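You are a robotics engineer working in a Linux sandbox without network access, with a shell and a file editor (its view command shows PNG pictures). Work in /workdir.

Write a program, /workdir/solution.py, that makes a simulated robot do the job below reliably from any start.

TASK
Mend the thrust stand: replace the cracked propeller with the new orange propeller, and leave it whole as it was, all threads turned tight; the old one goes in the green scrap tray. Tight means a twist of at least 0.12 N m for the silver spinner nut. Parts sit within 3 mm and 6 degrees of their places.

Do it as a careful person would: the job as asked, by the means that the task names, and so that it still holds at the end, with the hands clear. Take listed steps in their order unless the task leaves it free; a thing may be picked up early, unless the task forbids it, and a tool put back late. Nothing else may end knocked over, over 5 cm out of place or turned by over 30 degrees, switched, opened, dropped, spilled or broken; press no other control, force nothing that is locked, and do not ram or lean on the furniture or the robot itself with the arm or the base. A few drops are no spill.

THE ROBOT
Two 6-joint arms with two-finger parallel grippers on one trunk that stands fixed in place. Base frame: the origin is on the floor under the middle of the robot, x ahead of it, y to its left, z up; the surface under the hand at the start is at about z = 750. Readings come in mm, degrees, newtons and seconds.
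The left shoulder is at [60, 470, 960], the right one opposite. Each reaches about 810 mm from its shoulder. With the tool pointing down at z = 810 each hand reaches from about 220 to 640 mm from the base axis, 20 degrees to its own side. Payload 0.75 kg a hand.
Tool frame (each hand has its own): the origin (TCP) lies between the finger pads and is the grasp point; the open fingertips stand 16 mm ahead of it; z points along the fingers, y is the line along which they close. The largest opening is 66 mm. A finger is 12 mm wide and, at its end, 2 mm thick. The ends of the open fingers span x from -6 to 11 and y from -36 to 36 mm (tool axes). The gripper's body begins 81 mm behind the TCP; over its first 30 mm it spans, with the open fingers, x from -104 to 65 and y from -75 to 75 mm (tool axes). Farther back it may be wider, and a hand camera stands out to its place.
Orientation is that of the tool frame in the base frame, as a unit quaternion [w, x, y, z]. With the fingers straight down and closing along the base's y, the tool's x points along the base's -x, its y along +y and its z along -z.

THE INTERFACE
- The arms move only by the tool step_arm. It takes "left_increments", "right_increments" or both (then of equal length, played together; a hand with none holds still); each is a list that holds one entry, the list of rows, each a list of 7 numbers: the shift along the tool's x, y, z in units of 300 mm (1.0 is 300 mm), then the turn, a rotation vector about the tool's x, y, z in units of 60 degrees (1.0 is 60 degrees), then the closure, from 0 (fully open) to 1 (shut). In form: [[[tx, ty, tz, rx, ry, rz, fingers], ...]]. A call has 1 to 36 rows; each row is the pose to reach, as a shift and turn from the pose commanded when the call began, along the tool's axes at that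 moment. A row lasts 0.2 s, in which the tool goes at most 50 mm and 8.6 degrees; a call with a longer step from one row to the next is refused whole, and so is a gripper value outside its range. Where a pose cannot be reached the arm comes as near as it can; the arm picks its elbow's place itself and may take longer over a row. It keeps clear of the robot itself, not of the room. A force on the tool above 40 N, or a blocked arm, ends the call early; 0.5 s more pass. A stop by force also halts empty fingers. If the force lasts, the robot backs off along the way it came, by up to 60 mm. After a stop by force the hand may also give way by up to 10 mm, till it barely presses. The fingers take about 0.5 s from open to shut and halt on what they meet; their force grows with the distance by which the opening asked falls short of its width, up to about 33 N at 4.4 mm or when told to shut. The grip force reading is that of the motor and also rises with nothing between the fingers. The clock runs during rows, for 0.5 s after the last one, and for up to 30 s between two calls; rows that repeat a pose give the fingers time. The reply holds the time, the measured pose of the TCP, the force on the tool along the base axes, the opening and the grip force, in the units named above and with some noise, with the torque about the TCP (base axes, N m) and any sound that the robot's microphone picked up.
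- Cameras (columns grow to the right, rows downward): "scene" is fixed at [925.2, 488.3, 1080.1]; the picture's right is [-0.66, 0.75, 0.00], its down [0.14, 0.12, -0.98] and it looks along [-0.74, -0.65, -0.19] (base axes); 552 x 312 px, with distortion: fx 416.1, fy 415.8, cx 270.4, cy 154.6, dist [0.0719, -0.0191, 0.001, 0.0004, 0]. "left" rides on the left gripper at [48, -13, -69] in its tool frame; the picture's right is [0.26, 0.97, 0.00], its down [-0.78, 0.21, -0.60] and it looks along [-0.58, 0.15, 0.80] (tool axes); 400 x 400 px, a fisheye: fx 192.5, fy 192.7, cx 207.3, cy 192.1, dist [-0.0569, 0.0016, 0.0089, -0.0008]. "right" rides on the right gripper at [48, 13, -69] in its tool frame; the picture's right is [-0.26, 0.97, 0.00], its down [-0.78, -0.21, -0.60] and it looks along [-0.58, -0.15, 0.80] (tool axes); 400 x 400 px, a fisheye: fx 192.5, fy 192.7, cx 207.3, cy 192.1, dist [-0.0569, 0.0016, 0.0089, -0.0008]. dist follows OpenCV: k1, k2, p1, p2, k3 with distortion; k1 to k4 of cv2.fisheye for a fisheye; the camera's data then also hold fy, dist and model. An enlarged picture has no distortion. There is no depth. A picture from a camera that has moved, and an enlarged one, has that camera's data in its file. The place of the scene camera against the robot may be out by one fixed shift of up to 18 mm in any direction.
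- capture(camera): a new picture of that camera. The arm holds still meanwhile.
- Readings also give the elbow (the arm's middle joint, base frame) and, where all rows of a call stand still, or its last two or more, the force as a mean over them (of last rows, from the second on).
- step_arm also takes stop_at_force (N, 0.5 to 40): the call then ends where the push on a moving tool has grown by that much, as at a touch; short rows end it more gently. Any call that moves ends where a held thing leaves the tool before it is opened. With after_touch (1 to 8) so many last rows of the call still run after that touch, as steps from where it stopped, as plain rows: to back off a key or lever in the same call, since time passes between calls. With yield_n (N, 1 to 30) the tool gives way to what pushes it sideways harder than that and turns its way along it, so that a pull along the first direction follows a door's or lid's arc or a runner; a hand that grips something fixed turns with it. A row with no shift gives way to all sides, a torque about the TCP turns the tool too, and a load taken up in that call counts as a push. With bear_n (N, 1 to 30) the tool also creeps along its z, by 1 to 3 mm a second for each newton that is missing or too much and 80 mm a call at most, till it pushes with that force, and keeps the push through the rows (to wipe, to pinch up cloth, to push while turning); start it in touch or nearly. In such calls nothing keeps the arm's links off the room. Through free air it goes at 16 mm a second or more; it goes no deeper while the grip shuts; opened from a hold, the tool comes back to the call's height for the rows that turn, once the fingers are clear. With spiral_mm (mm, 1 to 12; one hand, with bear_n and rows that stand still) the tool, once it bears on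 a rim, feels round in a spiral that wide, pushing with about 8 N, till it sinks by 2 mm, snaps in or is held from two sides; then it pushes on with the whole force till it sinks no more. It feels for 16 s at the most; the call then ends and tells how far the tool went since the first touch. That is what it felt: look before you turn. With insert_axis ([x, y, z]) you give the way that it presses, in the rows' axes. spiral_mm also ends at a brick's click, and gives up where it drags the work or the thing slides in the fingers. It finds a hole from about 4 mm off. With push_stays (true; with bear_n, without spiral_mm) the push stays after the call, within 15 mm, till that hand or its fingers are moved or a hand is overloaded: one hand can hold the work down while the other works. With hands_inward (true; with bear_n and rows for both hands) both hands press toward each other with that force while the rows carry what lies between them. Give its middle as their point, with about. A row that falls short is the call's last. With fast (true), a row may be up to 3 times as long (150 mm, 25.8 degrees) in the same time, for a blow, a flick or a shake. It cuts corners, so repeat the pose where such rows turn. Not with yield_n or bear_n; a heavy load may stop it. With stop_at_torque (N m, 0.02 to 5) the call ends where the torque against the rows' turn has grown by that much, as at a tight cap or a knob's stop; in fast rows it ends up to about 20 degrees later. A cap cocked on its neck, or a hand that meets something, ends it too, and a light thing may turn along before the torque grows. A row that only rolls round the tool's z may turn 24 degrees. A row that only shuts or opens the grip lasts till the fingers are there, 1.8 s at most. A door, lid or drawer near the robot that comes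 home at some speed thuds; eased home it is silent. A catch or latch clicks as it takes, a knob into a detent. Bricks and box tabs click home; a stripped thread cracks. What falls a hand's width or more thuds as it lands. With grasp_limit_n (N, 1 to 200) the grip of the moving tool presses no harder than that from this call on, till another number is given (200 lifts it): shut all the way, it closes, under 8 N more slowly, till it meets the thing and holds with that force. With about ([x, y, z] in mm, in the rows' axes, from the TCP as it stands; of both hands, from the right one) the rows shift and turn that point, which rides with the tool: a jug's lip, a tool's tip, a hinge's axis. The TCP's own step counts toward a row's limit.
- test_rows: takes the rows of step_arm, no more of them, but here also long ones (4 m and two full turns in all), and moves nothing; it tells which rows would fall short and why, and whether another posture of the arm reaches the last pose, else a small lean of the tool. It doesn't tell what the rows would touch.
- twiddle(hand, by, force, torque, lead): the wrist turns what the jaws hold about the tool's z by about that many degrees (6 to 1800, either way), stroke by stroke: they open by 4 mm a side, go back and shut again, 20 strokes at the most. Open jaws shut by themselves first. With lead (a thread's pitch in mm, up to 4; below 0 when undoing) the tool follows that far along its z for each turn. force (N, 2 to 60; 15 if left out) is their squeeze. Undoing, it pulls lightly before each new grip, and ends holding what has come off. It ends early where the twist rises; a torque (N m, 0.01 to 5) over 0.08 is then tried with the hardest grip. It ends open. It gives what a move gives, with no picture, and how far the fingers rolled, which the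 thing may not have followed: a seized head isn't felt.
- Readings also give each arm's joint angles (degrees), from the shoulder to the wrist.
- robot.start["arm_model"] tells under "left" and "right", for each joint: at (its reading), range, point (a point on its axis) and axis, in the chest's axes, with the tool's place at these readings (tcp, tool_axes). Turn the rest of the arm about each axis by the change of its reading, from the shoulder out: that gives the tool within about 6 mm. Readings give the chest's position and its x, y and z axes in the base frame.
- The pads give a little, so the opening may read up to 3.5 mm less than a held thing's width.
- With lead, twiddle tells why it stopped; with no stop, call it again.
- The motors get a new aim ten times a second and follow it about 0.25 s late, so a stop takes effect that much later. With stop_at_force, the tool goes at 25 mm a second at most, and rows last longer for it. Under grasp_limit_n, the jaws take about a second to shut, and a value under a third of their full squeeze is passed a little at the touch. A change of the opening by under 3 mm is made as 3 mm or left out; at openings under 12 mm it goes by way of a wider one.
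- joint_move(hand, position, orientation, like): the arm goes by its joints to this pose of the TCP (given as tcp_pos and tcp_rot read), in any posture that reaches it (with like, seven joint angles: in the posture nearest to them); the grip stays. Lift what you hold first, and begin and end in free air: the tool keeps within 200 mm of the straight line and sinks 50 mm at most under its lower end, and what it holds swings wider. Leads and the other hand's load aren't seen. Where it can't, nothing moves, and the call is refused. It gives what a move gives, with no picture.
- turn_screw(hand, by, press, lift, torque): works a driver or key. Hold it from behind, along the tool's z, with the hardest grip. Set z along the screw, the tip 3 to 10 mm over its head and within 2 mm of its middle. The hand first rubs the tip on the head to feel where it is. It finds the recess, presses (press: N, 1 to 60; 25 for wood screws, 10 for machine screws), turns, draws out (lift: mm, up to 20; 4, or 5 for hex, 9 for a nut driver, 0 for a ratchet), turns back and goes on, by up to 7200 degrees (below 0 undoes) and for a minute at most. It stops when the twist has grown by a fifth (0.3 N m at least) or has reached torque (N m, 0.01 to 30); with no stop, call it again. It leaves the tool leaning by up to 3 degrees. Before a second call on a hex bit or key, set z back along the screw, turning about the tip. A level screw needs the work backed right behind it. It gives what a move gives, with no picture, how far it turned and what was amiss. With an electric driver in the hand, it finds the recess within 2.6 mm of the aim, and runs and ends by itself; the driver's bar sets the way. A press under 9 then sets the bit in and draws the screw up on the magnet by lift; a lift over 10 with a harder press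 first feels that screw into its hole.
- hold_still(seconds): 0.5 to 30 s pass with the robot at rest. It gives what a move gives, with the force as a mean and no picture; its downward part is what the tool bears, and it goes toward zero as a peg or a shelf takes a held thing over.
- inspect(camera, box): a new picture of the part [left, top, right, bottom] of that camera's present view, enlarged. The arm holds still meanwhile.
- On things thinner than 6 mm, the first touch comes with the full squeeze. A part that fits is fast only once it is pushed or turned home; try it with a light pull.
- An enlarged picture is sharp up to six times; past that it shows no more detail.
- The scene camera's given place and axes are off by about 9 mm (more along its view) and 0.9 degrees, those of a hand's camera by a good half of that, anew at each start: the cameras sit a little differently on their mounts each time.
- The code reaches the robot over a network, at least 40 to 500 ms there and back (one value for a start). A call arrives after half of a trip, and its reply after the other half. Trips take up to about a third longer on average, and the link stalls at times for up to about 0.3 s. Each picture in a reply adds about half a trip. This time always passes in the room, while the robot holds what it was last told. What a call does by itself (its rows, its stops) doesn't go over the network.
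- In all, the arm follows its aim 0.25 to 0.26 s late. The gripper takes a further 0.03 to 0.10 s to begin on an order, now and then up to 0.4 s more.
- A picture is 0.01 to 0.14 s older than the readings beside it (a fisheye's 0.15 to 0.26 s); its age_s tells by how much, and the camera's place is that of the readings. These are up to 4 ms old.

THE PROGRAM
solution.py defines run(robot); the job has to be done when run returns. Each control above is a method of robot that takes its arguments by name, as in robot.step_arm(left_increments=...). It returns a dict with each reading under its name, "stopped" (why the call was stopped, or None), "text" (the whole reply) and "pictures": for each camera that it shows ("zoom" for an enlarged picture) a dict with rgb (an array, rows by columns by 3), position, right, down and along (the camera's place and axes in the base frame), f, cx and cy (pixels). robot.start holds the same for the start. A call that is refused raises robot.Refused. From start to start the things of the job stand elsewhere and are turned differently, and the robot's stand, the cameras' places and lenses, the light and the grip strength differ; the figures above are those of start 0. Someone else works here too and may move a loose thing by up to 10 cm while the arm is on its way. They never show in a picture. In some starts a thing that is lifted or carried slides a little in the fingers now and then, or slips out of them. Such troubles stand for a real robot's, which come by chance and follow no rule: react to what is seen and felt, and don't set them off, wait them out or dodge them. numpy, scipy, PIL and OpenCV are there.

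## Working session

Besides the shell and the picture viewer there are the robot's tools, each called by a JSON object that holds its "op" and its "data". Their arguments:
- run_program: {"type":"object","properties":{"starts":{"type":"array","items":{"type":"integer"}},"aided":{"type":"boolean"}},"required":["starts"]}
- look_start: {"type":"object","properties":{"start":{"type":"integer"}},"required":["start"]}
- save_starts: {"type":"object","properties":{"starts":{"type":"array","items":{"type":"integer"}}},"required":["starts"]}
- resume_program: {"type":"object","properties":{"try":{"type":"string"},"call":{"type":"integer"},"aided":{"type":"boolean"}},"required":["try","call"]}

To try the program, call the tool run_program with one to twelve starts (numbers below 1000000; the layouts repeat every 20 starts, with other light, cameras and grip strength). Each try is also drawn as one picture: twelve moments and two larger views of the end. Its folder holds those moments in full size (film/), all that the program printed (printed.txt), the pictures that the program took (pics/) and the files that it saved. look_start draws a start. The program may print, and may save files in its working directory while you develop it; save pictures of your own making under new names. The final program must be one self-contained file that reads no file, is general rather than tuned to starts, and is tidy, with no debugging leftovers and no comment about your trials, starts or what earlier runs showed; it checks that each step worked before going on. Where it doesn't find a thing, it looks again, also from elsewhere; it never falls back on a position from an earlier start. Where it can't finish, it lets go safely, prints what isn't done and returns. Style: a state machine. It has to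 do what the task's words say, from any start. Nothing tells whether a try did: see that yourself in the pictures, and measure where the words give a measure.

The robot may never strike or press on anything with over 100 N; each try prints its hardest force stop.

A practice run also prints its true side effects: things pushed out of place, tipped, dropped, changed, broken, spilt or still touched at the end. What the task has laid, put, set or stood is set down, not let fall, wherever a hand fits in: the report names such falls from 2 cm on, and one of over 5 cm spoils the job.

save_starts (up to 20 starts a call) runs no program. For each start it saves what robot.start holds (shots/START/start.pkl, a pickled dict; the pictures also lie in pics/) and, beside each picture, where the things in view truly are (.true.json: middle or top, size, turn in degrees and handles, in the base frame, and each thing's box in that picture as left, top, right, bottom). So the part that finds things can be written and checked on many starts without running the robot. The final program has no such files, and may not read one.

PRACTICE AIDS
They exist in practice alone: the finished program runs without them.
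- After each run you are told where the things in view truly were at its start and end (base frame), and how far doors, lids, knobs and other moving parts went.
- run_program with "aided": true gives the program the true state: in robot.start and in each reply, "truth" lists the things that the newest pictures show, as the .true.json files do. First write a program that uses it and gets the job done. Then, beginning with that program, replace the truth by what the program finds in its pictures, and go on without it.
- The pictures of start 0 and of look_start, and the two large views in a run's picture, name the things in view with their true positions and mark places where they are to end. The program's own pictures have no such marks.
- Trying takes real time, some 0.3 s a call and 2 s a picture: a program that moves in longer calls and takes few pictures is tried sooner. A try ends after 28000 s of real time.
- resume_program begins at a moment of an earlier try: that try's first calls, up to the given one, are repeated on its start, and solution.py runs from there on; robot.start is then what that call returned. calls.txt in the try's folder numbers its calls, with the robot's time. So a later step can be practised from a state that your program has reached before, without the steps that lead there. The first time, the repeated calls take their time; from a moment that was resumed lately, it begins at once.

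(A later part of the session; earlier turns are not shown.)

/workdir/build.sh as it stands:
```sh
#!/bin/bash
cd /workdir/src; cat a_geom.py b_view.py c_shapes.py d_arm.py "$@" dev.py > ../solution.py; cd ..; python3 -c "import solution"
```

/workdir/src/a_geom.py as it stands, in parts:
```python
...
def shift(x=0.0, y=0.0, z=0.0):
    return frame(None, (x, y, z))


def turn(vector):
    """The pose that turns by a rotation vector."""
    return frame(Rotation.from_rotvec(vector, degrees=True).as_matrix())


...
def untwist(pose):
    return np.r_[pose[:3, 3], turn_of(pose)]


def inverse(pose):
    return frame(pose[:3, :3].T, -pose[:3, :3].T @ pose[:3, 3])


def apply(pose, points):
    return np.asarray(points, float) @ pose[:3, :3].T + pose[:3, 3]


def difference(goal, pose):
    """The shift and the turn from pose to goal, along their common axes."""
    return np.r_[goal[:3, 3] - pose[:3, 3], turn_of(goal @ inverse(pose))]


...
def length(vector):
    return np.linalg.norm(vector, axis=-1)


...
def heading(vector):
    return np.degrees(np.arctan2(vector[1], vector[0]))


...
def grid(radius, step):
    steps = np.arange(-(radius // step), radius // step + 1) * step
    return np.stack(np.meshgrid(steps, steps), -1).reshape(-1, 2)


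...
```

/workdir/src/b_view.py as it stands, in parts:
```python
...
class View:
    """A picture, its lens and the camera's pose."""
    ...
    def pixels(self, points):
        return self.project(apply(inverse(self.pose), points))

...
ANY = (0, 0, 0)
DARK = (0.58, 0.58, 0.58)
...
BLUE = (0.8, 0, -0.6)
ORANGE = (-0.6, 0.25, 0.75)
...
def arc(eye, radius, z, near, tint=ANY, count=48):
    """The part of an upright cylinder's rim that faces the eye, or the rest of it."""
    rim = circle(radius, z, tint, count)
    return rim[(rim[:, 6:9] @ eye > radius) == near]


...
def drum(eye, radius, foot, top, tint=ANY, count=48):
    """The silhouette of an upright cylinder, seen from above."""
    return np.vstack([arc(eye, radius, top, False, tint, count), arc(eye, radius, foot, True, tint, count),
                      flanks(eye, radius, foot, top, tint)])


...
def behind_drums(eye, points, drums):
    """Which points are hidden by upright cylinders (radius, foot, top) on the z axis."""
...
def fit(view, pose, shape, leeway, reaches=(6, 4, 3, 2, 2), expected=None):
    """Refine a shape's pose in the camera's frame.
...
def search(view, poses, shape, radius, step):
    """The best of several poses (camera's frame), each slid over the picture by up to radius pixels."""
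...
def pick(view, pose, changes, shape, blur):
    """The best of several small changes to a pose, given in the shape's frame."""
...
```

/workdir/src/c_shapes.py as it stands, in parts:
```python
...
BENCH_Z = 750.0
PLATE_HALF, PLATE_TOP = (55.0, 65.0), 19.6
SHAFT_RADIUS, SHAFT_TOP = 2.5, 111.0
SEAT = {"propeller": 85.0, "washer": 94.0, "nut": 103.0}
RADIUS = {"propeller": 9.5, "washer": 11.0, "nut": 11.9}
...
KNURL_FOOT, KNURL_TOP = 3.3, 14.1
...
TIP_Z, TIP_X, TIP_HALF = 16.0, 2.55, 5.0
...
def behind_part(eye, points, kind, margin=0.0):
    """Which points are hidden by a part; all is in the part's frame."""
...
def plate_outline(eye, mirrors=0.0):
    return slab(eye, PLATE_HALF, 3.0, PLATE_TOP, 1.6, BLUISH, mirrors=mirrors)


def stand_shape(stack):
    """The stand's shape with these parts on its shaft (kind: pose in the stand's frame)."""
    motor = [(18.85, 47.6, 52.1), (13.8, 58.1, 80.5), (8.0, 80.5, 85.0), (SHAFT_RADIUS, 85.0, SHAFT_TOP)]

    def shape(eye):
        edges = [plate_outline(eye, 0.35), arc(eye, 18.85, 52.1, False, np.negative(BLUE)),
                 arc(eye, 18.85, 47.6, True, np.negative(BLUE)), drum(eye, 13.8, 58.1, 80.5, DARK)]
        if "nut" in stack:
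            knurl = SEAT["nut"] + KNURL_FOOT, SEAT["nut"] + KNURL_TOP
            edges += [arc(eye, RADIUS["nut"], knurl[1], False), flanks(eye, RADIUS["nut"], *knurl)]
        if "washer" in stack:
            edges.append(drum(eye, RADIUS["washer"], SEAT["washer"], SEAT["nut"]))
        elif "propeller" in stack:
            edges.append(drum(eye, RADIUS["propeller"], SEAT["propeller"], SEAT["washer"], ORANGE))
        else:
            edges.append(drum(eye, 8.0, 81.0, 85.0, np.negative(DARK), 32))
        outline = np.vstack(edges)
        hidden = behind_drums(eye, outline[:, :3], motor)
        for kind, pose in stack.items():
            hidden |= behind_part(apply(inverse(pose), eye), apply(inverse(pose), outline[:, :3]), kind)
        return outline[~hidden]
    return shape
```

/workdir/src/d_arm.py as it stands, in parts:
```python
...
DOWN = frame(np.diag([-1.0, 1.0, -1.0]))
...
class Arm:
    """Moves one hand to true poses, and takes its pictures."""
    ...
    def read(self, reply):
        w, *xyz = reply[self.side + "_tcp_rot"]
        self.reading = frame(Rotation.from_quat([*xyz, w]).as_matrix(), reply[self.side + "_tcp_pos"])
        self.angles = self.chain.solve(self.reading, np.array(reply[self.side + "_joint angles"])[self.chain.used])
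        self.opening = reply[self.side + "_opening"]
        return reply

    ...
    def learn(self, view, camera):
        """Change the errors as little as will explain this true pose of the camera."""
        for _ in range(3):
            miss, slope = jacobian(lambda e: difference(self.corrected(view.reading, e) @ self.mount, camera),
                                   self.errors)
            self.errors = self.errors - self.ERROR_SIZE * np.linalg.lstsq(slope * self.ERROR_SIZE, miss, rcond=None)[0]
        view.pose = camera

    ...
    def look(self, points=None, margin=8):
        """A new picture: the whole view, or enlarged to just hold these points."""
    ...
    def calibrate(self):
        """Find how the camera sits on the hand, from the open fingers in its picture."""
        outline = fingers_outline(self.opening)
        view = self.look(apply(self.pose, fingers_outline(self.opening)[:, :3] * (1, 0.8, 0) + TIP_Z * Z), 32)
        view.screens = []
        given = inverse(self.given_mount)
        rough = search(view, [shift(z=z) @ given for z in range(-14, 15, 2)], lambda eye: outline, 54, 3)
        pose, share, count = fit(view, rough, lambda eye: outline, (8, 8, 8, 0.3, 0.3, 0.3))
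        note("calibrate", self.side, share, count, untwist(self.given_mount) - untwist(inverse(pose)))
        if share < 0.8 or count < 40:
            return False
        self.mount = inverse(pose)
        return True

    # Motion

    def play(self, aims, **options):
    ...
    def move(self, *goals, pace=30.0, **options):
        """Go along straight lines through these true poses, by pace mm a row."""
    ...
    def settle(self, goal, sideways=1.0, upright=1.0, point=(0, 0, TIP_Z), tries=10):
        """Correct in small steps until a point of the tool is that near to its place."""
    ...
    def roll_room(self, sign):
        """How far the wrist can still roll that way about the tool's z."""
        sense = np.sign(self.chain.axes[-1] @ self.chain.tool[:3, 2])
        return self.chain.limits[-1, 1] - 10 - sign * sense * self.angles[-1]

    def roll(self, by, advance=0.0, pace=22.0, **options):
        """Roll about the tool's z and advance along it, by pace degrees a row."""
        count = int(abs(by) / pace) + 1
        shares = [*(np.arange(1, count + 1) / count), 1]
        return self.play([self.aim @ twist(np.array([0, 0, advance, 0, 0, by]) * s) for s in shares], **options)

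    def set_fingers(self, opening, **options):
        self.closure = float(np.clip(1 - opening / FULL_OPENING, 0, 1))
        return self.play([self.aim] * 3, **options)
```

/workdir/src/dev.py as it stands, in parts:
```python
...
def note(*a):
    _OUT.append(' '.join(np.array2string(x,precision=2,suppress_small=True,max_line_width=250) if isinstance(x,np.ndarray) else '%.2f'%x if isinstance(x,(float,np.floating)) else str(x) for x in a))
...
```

```bash
cd /workdir/src; python3 - <<'E'
s=open('c_shapes.py').read()
i=s.index('def stand_shape')
s=s[:i]+'''def placed(pose, outline):
    """An outline carried into the frame in which its shape has this pose."""
    rotation = pose[:3, :3].T
    return np.c_[apply(pose, outline[:, :3]), outline[:, 3:6] @ rotation, outline[:, 6:9] @ rotation, outline[:, 9:]]


def nut_outline(eye):
    radius = RADIUS["nut"]
    return drum(eye, radius, KNURL_FOOT, KNURL_TOP, ANY, 72)


def stand_shape(stack):
    """The stand's shape with these parts on its shaft (kind: pose in the stand's frame)."""
    motor = [(18.85, 47.6, 52.1), (13.8, 58.1, 80.5), (8.0, 80.5, 85.0), (SHAFT_RADIUS, 85.0, SHAFT_TOP)]

    def shape(eye):
        edges = [plate_outline(eye, 0.35), arc(eye, 18.85, 52.1, False, np.negative(BLUE)),
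                 arc(eye, 18.85, 47.6, True, np.negative(BLUE)), drum(eye, 13.8, 58.1, 80.5, DARK)]
        if "nut" in stack:
            edges.append(placed(stack["nut"], nut_outline(apply(inverse(stack["nut"]), eye))))
        if "washer" in stack:
            edges.append(drum(eye, RADIUS["washer"], SEAT["washer"], SEAT["nut"]))
        elif "propeller" in stack:
            edges.append(drum(eye, RADIUS["propeller"], SEAT["propeller"], SEAT["washer"], ORANGE))
        else:
            edges.append(drum(eye, 8.0, 81.0, 85.0, np.negative(DARK), 32))
        outline = np.vstack(edges)
        hidden = behind_drums(eye, outline[:, :3], motor)
        for kind, pose in stack.items():
            hidden |= behind_part(apply(inverse(pose), eye), apply(inverse(pose), outline[:, :3]), kind)
        return outline[~hidden]
    return shape

'''
open('c_shapes.py','w').write(s)
s=open('d_arm.py').read()
s=s.replace('''                return True
            self.move(goal, pace=10.0)''','''                return True
            if length(miss[:3]) > 15:
                return False
            self.move(goal, pace=10.0)''')
open('d_arm.py','w').write(s)
E
cat > x0.py <<'E'

def stand_points(stand):
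    return apply(stand,[(x*55,y*65,20) for x in(-1,1) for y in(-1,1)]+[(0,0,135)])
def sight(arm,stack,first=False):
    stand=arm.stand
    view=arm.look(stand_points(stand),25 if first else 8)
    shape=stand_shape(stack); exp=inverse(view.pose)@stand
    if first:
        poses=[shift(*(exp[:3,3]*(s-1)))@exp@turn(Z*a) for s in(.92,.96,1,1.04,1.08) for a in(-6,-3,0,3,6)]
        rough=search(view,poses,plate_outline,60,3)
        rough,*_=fit(view,rough,plate_outline,(10,10,10,5,5,5),(8,6,4,3))
        mid=shift(z=PLATE_TOP)
        rough=pick(view,rough,[mid@turn((*t,0))@inverse(mid) for t in grid(4,.4)],shape,1.5)
        pose,share,n=fit(view,rough,shape,(10,10,10,5,5,5),(4,3,2,2))
    else:
        rough=search(view,[exp@turn(Z*a) for a in(-3,0,3)],shape,16,2)
        pose,share,n=fit(view,rough,shape,(10,10,1.5,.4,.4,5),(4,3,2,2))
    seen=view.pose@pose; top=apply(seen,Z*SHAFT_TOP)
    level=shift(top[0],top[1],BENCH_Z)@turn(Z*heading(seen[:3,0]))
    cam=level@inverse(pose); note('sight',share,n,'arm',difference(cam@inverse(arm.mount),view.pose@inverse(arm.mount)),'stand',difference(level,stand))
    if share>.6: arm.learn(view,cam); arm.stand=level
    return view
def tool_at(p,yaw=0,lean=0,x=0):
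    return shift(*p)@turn(Z*yaw)@DOWN@turn(Y*lean)@shift(-x,0,-TIP_Z)
E
cat > x1.py <<'E'
def run(robot):
    L,R=Arm(robot,'left'),Arm(robot,'right')
    S=np.array(robot.truth['thrust stand']['centre']); stand=shift(S[0],S[1],750)
    A,B=(L,R) if S[1]>0 else (R,L); A.stand=stand
    B.move(tool_at([300,B.outward*280,980]))
    A.move(stand@tool_at([20,A.outward*10,180]))
    A.calibrate()
    stack={k:shift(z=SEAT[k])@turn(Z*90) for k in SEAT}
    sight(A,stack,True); sight(A,stack)
    g=A.stand@tool_at([0,0,140]); A.move(g); A.settle(g,2,3); sight(A,stack)
    A.set_fingers(44)
    g=A.stand@tool_at([0,0,106]); A.move(g,pace=10); A.settle(g,1.5,1.5)
    sc=View(robot.start['pictures']['scene']); u,v=sc.pixels(apply(stand,[0,0,110])); box=[int(a) for a in(u-46,v-26,u+46,v+26)]
    z=106
    for k in range(12):
        A.roll(A.roll_room(1)); stack['nut']=shift(z=z-3)
        sight(A,stack)
        robot.inspect(camera='scene',box=box)
        z=robot.truth['silver spinner nut']['centre'][2]-761
        if abs(z-110)>8: break
        yaw=heading(-A.pose[:3,0]); g=A.stand@tool_at([0,0,z],yaw)
        A.settle(g,.8,1)
        r=A.set_fingers(0); p0=A.pose
        by=-A.roll_room(-1); r=A.roll(by,by/360*.8); p1=A.pose
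        note('stroke',k,by,'moved',difference(p1,p0),'tq',A.torque,'lag',untwist(inverse(A.reading)@A.aim),r[A.side+'_force'],A.opening)
        A.set_fingers(44)
    A.look(stand_points(stand)); A.look(apply(A.pose,[(-16,-16,16),(16,16,-10)]))
E
../build.sh x0.py x1.py
```

```text
(no output)
```

{"op": "run_program", "data": {"starts": [7], "aided": true}}

```text
start 7: the program ran to its end; ended at 189 s after 124 calls; force stops 0; side effects: none; picture: runs/008_start7/film.png
truly, at the start (base frame, mm): new orange propeller middle [327.0, 176.0, 772.0], turned 24.0 degrees; blue thrust washer middle [325.0, 30.0, 848.0], turned -90.0 degrees; silver spinner nut middle [325.0, 30.0, 867.0], turned -90.0 degrees; cracked propeller middle [325.0, 30.0, 839.0], turned -90.0 degrees; green scrap tray top [346.0, -190.0, 754.0], turned -89.0 degrees; propeller peg middle [327.0, 176.0, 763.0], turned -66.0 degrees; thrust stand middle [325.0, 30.0, 806.0], turned -90.0 degrees; green scrap tray middle [346.0, -190.0, 761.0], turned -89.0 degrees; red propeller nut middle [586.0, -179.0, 947.0], turned -90.0 degrees; motor bell middle [586.0, -179.0, 925.0], turned to 0.0 degrees (shut 0.0, open 360.0); roll stick middle [295.0, 402.0, 816.0], turned to -0.0 degrees (shut -25.0, open 25.0); long-nose pliers middle [595.0, -205.0, 759.0], turned -85.0 degrees; pliers handle middle [612.0, -189.0, 759.0], turned to -0.0 degrees (shut 0.0, open 35.0); transmitter power button middle [295.0, 450.0, 792.0], slid to -0.0 (shut 0.0, open 2.0); radio transmitter middle [317.0, 450.0, 771.0], turned -90.0 degrees; blue spudger middle [652.0, -143.0, 757.0], turned -106.0 degrees
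truly, at the end (base frame, mm): new orange propeller middle [327.0, 176.0, 772.0], turned 24.0 degrees; blue thrust washer middle [325.0, 30.0, 848.0], turned -90.0 degrees; silver spinner nut middle [325.0, 30.0, 872.0], turned -83.0 degrees; cracked propeller middle [325.0, 30.0, 839.0], turned -90.0 degrees; green scrap tray top [346.0, -190.0, 754.0], turned -89.0 degrees; thrust stand middle [325.0, 30.0, 806.0], turned -90.0 degrees; propeller peg middle [327.0, 176.0, 763.0], turned -66.0 degrees; green scrap tray middle [346.0, -190.0, 761.0], turned -89.0 degrees; red propeller nut middle [586.0, -179.0, 947.0], turned -90.0 degrees; motor bell middle [586.0, -179.0, 925.0], turned to 0.0 degrees (shut 0.0, open 360.0); long-nose pliers middle [595.0, -205.0, 759.0], turned -85.0 degrees; voltage checker middle [660.0, 151.0, 756.0], turned -10.0 degrees; roll stick middle [295.0, 402.0, 816.0], turned to -0.0 degrees (shut -25.0, open 25.0); pliers handle middle [612.0, -189.0, 759.0], turned to -0.0 degrees (shut 0.0, open 35.0); blue spudger middle [652.0, -143.0, 757.0], turned -106.0 degrees; spare radio receiver middle [570.0, -494.0, 763.0], turned -63.0 degrees
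truly, parts that move: motor bell turns from 0 (shut) to 360 (open) degrees: 0 at the start, 0 to 0 on the way, 0 at the end; roll stick turns from -25 (shut) to 25 (open) degrees: -0 at the start, -0 to -0 on the way, -0 at the end; pliers handle turns from 0 (shut) to 35 (open) degrees: -0 at the start, -0 to -0 on the way, -0 at the end; transmitter power button slides from 0 (shut) to 2 (open) mm: -0 at the start, -0 to -0 on the way, -0 at the end; motor bell turns from 0 (shut) to 360 (open) degrees: 0 at the start, 0 to 0 on the way, 0 at the end; motor bell turns from 0 (shut) to 360 (open) degrees: 0 at the start, 0 to 0 on the way, 0 at the end
```

```bash
cd /workdir; cat $(ls -d runs/* | tail -1)/notes.txt | grep -v -e settle -e 'inspect scene$' | tail -n +8 | cut -c1-230; grep -c settle $(ls -d runs/* | tail -1)/notes.txt
```

```text
sight 0.89 194 arm [-0.16  0.11 -0.01 -0.15 -0.21  0.  ] stand [ 0.6  -0.42  0.    0.    0.   -0.01]
#13 inspect left
sight 0.74 154 arm [-0.03 -0.02 -0.    0.11 -0.18 -0.  ] stand [-1.5  -0.61  0.    0.    0.    0.03]
stroke 0 -331.06 moved [  0.13   0.4    1.23   0.16   0.19 -28.93] tq 0.09 lag [  2.99   0.87 -10.57   0.08   1.71   0.09] [2.1, -1.4, 0.0] 21.20
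#21 inspect left
sight 0.74 154 arm [ 0.01 -0.01 -0.03  0.04  0.03  0.  ] stand [ 0.04 -0.06  0.    0.    0.    0.09]
stroke 1 -332.41 moved [ -0.06  -0.16   0.6    0.02  -0.08 -27.53] tq 0.05 lag [ 0.98  2.23  0.73 -0.19  0.28  0.03] [-3.4, 6.4, 0.0] 22.80
#29 inspect left
sight 0.77 162 arm [ 0.08 -0.06 -0.26  0.28  0.38  0.  ] stand [ 0.22 -0.51  0.    0.    0.   -0.1 ]
stroke 2 -332.34 moved [ -0.34  -0.58   1.05  -0.09  -0.24 -28.43] tq 0.07 lag [-1.05  0.03 -8.32 -0.02  0.42 -0.56] [4.9, -8.0, 0.0] 21.40
#37 inspect left
sight 0.76 162 arm [-0.01  0.05  0.36 -0.2  -0.04  0.  ] stand [-0.84  0.59  0.    0.    0.    0.06]
stroke 3 -331.57 moved [  0.1    1.26   0.66   0.41   0.35 -29.16] tq 0.11 lag [ 3.45  2.98  0.29 -0.05  0.87  0.04] [-0.3, 1.6, 6.8] 21.20
#44 inspect left
sight 0.76 159 arm [ 0.01  0.01 -0.26 -0.04  0.03 -0.  ] stand [ 0.38  0.13  0.    0.    0.   -0.05]
stroke 4 -331.72 moved [ -0.07   0.     0.94   0.16   0.01 -28.63] tq 0.07 lag [  3.33   2.76 -12.27  -0.06   1.73   0.08] [3.8, -3.4, 0.5] 22.80
#59 inspect left
sight 0.78 167 arm [ 0.   -0.02  0.25  0.06  0.01  0.  ] stand [-0.05  0.05  0.    0.    0.    0.07]
stroke 5 -332.26 moved [ -0.04  -0.49   0.66  -0.03  -0.17 -28.36] tq 0.10 lag [-1.89 -0.33 -4.04 -0.08  0.09 -0.54] [4.4, -9.1, 0.8] 21.80
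#66 inspect left
sight 0.77 164 arm [ 0.   -0.06 -0.05  0.23  0.01  0.  ] stand [ 0.11 -0.88  0.    0.    0.   -0.13]
stroke 6 -332.22 moved [ -0.29  -0.18   1.52   0.23  -0.05 -27.71] tq 0.03 lag [ 2.71  1.37 -8.82  0.07  1.35 -0.1 ] [-0.9, 0.9, -0.5] 21.80
#78 inspect left
sight 0.74 159 arm [-0.05  0.12 -0.01 -0.37 -0.15  0.  ] stand [0.21 0.66 0.   0.   0.   0.12]
stroke 7 -331.75 moved [ -0.12  -0.1    0.39  -0.16   0.02 -28.86] tq 0.06 lag [-0.88  0.7  -8.88  0.08  0.65 -0.61] [1.6, -1.7, -0.4] 23.00
#89 inspect left
sight 0.76 163 arm [ 0.02 -0.05  0.04  0.17  0.05  0.  ] stand [-0.31  0.17  0.    0.    0.   -0.06]
stroke 8 -331.75 moved [ -0.09   0.08   1.85   0.19   0.08 -28.8 ] tq 0.11 lag [-0.86 -0.06 -7.34  0.05  0.69 -0.59] [0.7, -0.5, 0.0] 21.20
#100 inspect left
sight 0.75 160 arm [-0.02  0.03  0.12 -0.09 -0.07  0.  ] stand [-0.21 -0.32  0.    0.    0.    0.08]
stroke 9 -331.77 moved [  0.15  -0.37   0.23  -0.03   0.03 -28.77] tq 0.07 lag [ 0.9   3.55 -0.08 -0.35  0.24 -0.14] [-1.3, 6.4, 0.7] 23.00
#108 inspect left
sight 0.76 162 arm [ 0.02  0.03 -0.08 -0.11  0.08 -0.  ] stand [ 0.17 -0.14  0.    0.    0.   -0.06]
stroke 10 -332.04 moved [ -0.64  -0.19   0.36  -0.14  -0.04 -28.76] tq 0.09 lag [-1.37  0.17 -8.57 -0.04  0.74 -0.54] [3.0, -3.7, -0.3] 21.40
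#116 inspect left
sight 0.76 163 arm [ 0.02 -0.07 -0.27  0.23  0.05  0.  ] stand [-0.11  0.46  0.    0.    0.    0.05]
stroke 11 -331.90 moved [ -0.18  -0.08   0.61   0.18  -0.12 -28.63] tq 0.07 lag [ 0.48  1.85 -0.44 -0.24  0.15  0.05] [-3.8, 7.0, 0.0] 22.40
#123 inspect left
#124 inspect left
55
```

```bash
cd /workdir && ls && cat src/a_geom.py src/b_view.py
```

```text
an1.py
an2.py
an3.py
an4.py
an5.py
build.sh
lib0.py
mont.py
pics
runs
shots
solution.py
src
start0
survey.py
t1.py
tmp
tools.py
vis0.py
"""Mend the thrust stand: swap the cracked propeller for the new one.

Lengths are in mm and angles in degrees. Poses are 4 x 4 matrices. The arms'
readings are off by some millimetres and degrees, so each arm corrects them from
what its hand camera sees: first its own fingers, then the stand, whose shape is
fitted to the edges in the picture. The job itself is the state machine in Job.
"""
import cv2
import numpy as np
from scipy.optimize import least_squares
from scipy.spatial.transform import Rotation

X, Y, Z = np.eye(3)


class Trouble(Exception):
    """A step did not work and cannot be put right."""


# ---------------------------------------------------------------- geometry

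def frame(rotation=None, position=(0, 0, 0)):
    pose = np.eye(4)
    pose[:3, 3] = position
    if rotation is not None:
        pose[:3, :3] = rotation
    return pose


def shift(x=0.0, y=0.0, z=0.0):
    return frame(None, (x, y, z))


def turn(vector):
    """The pose that turns by a rotation vector."""
    return frame(Rotation.from_rotvec(vector, degrees=True).as_matrix())


def twist(six):
    """The pose made of a shift and a rotation vector."""
    return shift(*six[:3]) @ turn(six[3:])


def turn_of(pose):
    return Rotation.from_matrix(pose[:3, :3]).as_rotvec(degrees=True)


def untwist(pose):
    return np.r_[pose[:3, 3], turn_of(pose)]


def inverse(pose):
    return frame(pose[:3, :3].T, -pose[:3, :3].T @ pose[:3, 3])


def apply(pose, points):
    return np.asarray(points, float) @ pose[:3, :3].T + pose[:3, 3]


def difference(goal, pose):
    """The shift and the turn from pose to goal, along their common axes."""
    return np.r_[goal[:3, 3] - pose[:3, 3], turn_of(goal @ inverse(pose))]


def displaced(pose, six):
    """The pose shifted, and turned about its own origin, along the outer axes."""
    return frame(turn(six[3:])[:3, :3] @ pose[:3, :3], pose[:3, 3] + six[:3])


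def length(vector):
    return np.linalg.norm(vector, axis=-1)


def unit(vector):
    vector = np.asarray(vector, float)
    return vector / np.maximum(length(vector), 1e-9)[..., None]


def heading(vector):
    return np.degrees(np.arctan2(vector[1], vector[0]))


def wrapped(angle, period=360.0):
    return (angle + period / 2) % period - period / 2


def lean_of(axis):
    """How far an axis leans from the vertical."""
    return np.degrees(np.arccos(np.clip(axis[2], -1, 1)))


def from_axes(columns, position):
    return frame(Rotation.from_matrix(np.array(columns, float).T).as_matrix(), position)


def grid(radius, step):
    steps = np.arange(-(radius // step), radius // step + 1) * step
    return np.stack(np.meshgrid(steps, steps), -1).reshape(-1, 2)


def jacobian(function, at, step=1e-2):
    value = function(at)
    return value, np.array([(function(at + step * e) - value) / step for e in np.eye(len(at))]).T


# ---------------------------------------------------------------- pictures

class View:
    """A picture, its lens and the camera's pose."""

    def __init__(self, picture):
        self.rgb = np.asarray(picture["rgb"], np.float32)
        self.size = np.array(self.rgb.shape[1::-1])
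        self.focal = np.array([picture["f"], picture.get("fy", picture["f"])])
        self.centre = np.array([picture["cx"], picture["cy"]])
        self.lens = picture.get("model")
        self.dist = np.array(picture.get("dist", np.zeros(5)), float)
        self.pose = from_axes([picture[k] for k in ("right", "down", "along")], picture["position"])
        self.screens = []

    def project(self, points):
        """The pixels of points that are given in the camera's frame."""
        points = np.asarray(points, float)
        flat, depth, k = points[..., :2], points[..., 2], self.dist
        if self.lens == "fisheye":
            angle = np.arctan2(length(flat), depth)
            flat = unit(flat) * (angle * np.polyval([*k[::-1], 1], angle ** 2))[..., None]
        else:
            flat = flat / np.maximum(depth, 1e-3)[..., None]
            r2 = np.minimum(length(flat) ** 2, 2)
            flat = flat * np.polyval([k[4], k[1], k[0], 1], r2)[..., None]
        return self.centre + self.focal * flat

    def pixels(self, points):
        return self.project(apply(inverse(self.pose), points))

    def rays(self, pixels):
        """The directions in which these pixels look, in the camera's frame."""
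        pixels = np.asarray(pixels, float).reshape(-1, 1, 2)
        flat = (pixels - self.centre) / self.focal
        if self.lens == "fisheye":
            angles = np.linspace(0, 1.5, 200)
            angle = np.interp(length(flat), angles * np.polyval([*self.dist[::-1], 1], angles ** 2), angles)
            return np.c_[unit(flat[:, 0]) * np.sin(angle), np.cos(angle)]
        flat = cv2.undistortPoints(flat, np.eye(3), self.dist)
        return unit(np.c_[flat[:, 0], np.ones(len(flat))])

    def on_level(self, pixels, z):
        """Where the pixels' rays meet the level z."""
        rays = self.rays(pixels) @ self.pose[:3, :3].T
        return self.pose[:3, 3] + rays * ((z - self.pose[2, 3]) / np.minimum(rays[:, 2:], -1e-3))

    def shows(self, points):
        """Which points (camera's frame) lie in the picture and behind no screen."""
        pixels = self.project(points)
        seen = (pixels > 2).all(-1) & (pixels < self.size - 3).all(-1) & (points[..., 2] > 0.25 * length(points))
        for screen in self.screens:
            seen &= ~screen(points)
        return seen

    def sample(self, image, pixels):
        maps = np.moveaxis(np.clip(pixels, -1e4, 1e4), -1, 0).astype(np.float32, order="C")
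        return cv2.remap(image, maps[0], maps[1], cv2.INTER_LINEAR, borderMode=cv2.BORDER_REPLICATE)


# ---------------------------------------------------------------- fitting shapes to edges
# An outline is an array with a row for each point on a shape's edges: the point,
# the edge's direction, the outward direction, and a tint: the mix of red, green
# and blue that rises outward across the edge (all zero if it may go either way).

ANY = (0, 0, 0)
DARK = (0.58, 0.58, 0.58)
BLUISH = (0.95, 0.2, -0.25)
BLUE = (0.8, 0, -0.6)
ORANGE = (-0.6, 0.25, 0.75)
GREEN = (0.6, -0.5, 0.6)


def edge(points, along, outward, tint=ANY):
    return np.hstack(np.broadcast_arrays(points, unit(along), unit(outward), np.array(tint, float)))


def line(start, end, outward, tint, count):
    start, end = np.array(start, float), np.array(end, float)
    return edge(np.linspace(start, end, count + 2)[1:-1], end - start, outward, tint)


def circle(radius, z, tint=ANY, count=48):
    angles = np.linspace(0, 2 * np.pi, count, endpoint=False)
    outward = np.c_[np.cos(angles), np.sin(angles), 0 * angles]
    return edge(radius * outward + z * Z, np.cross(Z, outward), outward, tint)


def arc(eye, radius, z, near, tint=ANY, count=48):
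    """The part of an upright cylinder's rim that faces the eye, or the rest of it."""
    rim = circle(radius, z, tint, count)
    return rim[(rim[:, 6:9] @ eye > radius) == near]


def flanks(eye, radius, foot, top, tint=ANY):
    """The two straight sides of an upright cylinder's silhouette."""
    away = length(eye[:2])
    if away <= radius * 1.05:
        return np.zeros((0, 12))
    sides = [turn(Z * (heading(eye) + sign * np.degrees(np.arccos(radius / away))))[:3, 0] for sign in (-1, 1)]
    return np.vstack([line(radius * s + foot * Z, radius * s + top * Z, s, tint, int(top - foot) // 3 + 1)
                      for s in sides])


def drum(eye, radius, foot, top, tint=ANY, count=48):
    """The silhouette of an upright cylinder, seen from above."""
    return np.vstack([arc(eye, radius, top, False, tint, count), arc(eye, radius, foot, True, tint, count),
                      flanks(eye, radius, foot, top, tint)])


def slab(eye, half, foot, top, rounding, tint, count=24, corner=0.0, mirrors=0.35):
    """The level edges in the silhouette of a box with rounded edges, seen from above.

    A side face that is seen at a grazing angle mirrors the bench, so its edge is left out.
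    """
    edges = []
    for out, along, reach, span in ((X, Y, half[0], half[1]), (Y, X, half[1], half[0])):
        for sign in (-1, 1):
            grazing = (sign * out @ eye - reach) / (eye[2] - top)
            below = grazing > 0.015
            if below and grazing < mirrors:
                continue
            middle = sign * out * (reach - rounding) + Z * (foot + rounding if below else top - rounding)
            normal = unit(np.cross(along, middle - eye))
            normal *= np.sign(sign * normal @ out)
            ends = [middle + rounding * normal + end * (span - rounding - corner) * along for end in (-1, 1)]
            edges.append(line(*ends, normal, tint, count))
    return np.vstack(edges)


def behind_drums(eye, points, drums):
    """Which points are hidden by upright cylinders (radius, foot, top) on the z axis."""
    sight = eye - points
    closest = -(points[:, :2] * sight[:, :2]).sum(1) / np.maximum(length(sight[:, :2]) ** 2, 1e-9)
    hidden = np.zeros(len(points), bool)
    for radius, foot, top in drums:
        low, high = (np.clip((z - points[:, 2]) / sight[:, 2], 0, 1) for z in (foot, top))
        nearest = points[:, :2] + np.clip(closest, low, high)[:, None] * sight[:, :2]
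        hidden |= (high > low + 1e-6) & (length(nearest) < radius - 0.15)
    return hidden


def edge_pixels(view, pose, outline):
    """The pixels of an outline, and its tangents and outward normals in the picture."""
    pixels, ahead, outside = (view.project(apply(pose, outline[:, :3] + step))
                              for step in (0, 0.2 * outline[:, 3:6], 0.2 * outline[:, 6:9]))
    tangents = unit(ahead - pixels)
    normals = tangents[:, ::-1] * (1, -1)
    return pixels, tangents, normals * np.sign(((outside - pixels) * normals).sum(1))[:, None]


def contrast(slopes, tints):
    """How strongly colour slopes (points x samples x 3) look like the expected edges."""
    signed = np.einsum("psc,pc->ps", slopes, tints)
    return np.where(tints.any(1)[:, None], signed, length(slopes))


def find_edges(view, pose, outline, reach):
    """The picture's edges within reach pixels of an outline: places, normals and weights."""
    pixels, tangents, normals = edge_pixels(view, pose, outline)
    offsets = np.arange(-reach - 2.5, reach + 2.6, 0.5)
    across = pixels[:, None] + offsets[:, None] * normals[:, None]
    colours = sum(view.sample(view.rgb, across + k * tangents[:, None]) for k in (-1, 0, 1)) / 3
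    strength = contrast(colours[:, 4:] - colours[:, :-4] + colours[:, 3:-1] - colours[:, 1:-3], outline[:, 9:])
    before, middle, after, offsets = strength[:, :-2], strength[:, 1:-1], strength[:, 2:], offsets[3:-3]
    peaks = np.where((middle >= before) & (middle > after) & (middle > 8), middle, 0)
    best = np.arange(len(pixels)), np.argmax(peaks * np.exp(-(offsets / reach) ** 2), axis=1)
    bend = np.minimum(before[best] - 2 * middle[best] + after[best], -1e-6)
    offset = offsets[best[1]] + np.clip(0.25 * (before[best] - after[best]) / bend, -0.5, 0.5)
    return pixels + offset[:, None] * normals, normals, np.minimum(peaks[best] / 35, 1)


def visible_outline(view, pose, shape):
    outline = shape(inverse(pose)[:3, 3])
    return outline[view.shows(apply(pose, outline[:, :3]))] if len(outline) else outline


def fit(view, pose, shape, leeway, reaches=(6, 4, 3, 2, 2), expected=None):
    """Refine a shape's pose in the camera's frame.

    shape(eye) gives the outline as seen from a place in the shape's frame. leeway is
    how far the pose may well lie from the expected one, along and about its own axes.
    Gives the pose, and the share and the number of the outline's points that lie on an edge.
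    """
    expected = pose if expected is None else expected
    state = untwist(inverse(expected) @ pose)
    on_edge = np.zeros(1, bool)
    for reach in reaches:
        outline = visible_outline(view, expected @ twist(state), shape)
        if len(outline) < 8:
            return pose, 0.0, 0
        found, normals, weights = find_edges(view, expected @ twist(state), outline, reach)
        stiffness = (0.25 * reach / np.asarray(leeway, float)) ** 2

        def misses(six):
            return ((view.project(apply(expected @ twist(six), outline[:, :3])) - found) * normals).sum(1)

        miss, slope = jacobian(misses, state)
        for _ in range(5):
            trust = weights / (1 + (miss / (0.3 * reach)) ** 2) ** 2
            step = -np.linalg.solve(slope.T @ (slope * trust[:, None]) + np.diag(stiffness),
                                    slope.T @ (trust * miss) + stiffness * state)
            state, miss = state + step, miss + slope @ step
        on_edge = (np.abs(miss) < 1) & (weights > 0)
    return expected @ twist(state), on_edge.mean(), int(on_edge.sum())


def edge_scores(view, outline, pixels, normals, blur):
    """How well an outline lies on edges at each of several placings (points x placings x 2)."""
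    smooth = cv2.GaussianBlur(np.log(view.rgb + 25), (0, 0), 0.8 * blur)
    across = sum(view.sample(cv2.Sobel(smooth, -1, *order) * blur / 8, pixels) * normals[:, k, None, None]
                 for k, order in enumerate(((1, 0), (0, 1))))
    return np.clip(contrast(across, outline[:, 9:]), -0.03, 0.12).mean(0)


def search(view, poses, shape, radius, step):
    """The best of several poses (camera's frame), each slid over the picture by up to radius pixels."""
    slides = grid(radius, step)
    best = (-np.inf, poses[0], None, None)
    for pose in poses:
        outline = visible_outline(view, pose, shape)
        if len(outline) < 8:
            continue
        pixels, _, normals = edge_pixels(view, pose, outline)
        scores = edge_scores(view, outline, pixels[:, None] + slides, normals, step)
        if scores.max() > best[0]:
            best = (scores.max(), pose, outline[:, :3], pixels + slides[scores.argmax()])
    _, pose, points, pixels = best
    if points is None:
        return pose
    moved = least_squares(lambda s: (view.project(apply(pose, points) + s) - pixels).ravel(), np.zeros(3)).x
    return shift(*moved) @ pose


def pick(view, pose, changes, shape, blur):
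    """The best of several small changes to a pose, given in the shape's frame."""
    outline = visible_outline(view, pose, shape)
    if len(outline) < 8:
        return pose
    pixels = view.project(np.stack([apply(pose @ change, outline[:, :3]) for change in changes], 1))
    return pose @ changes[edge_scores(view, outline, pixels, edge_pixels(view, pose, outline)[2], blur).argmax()]
```

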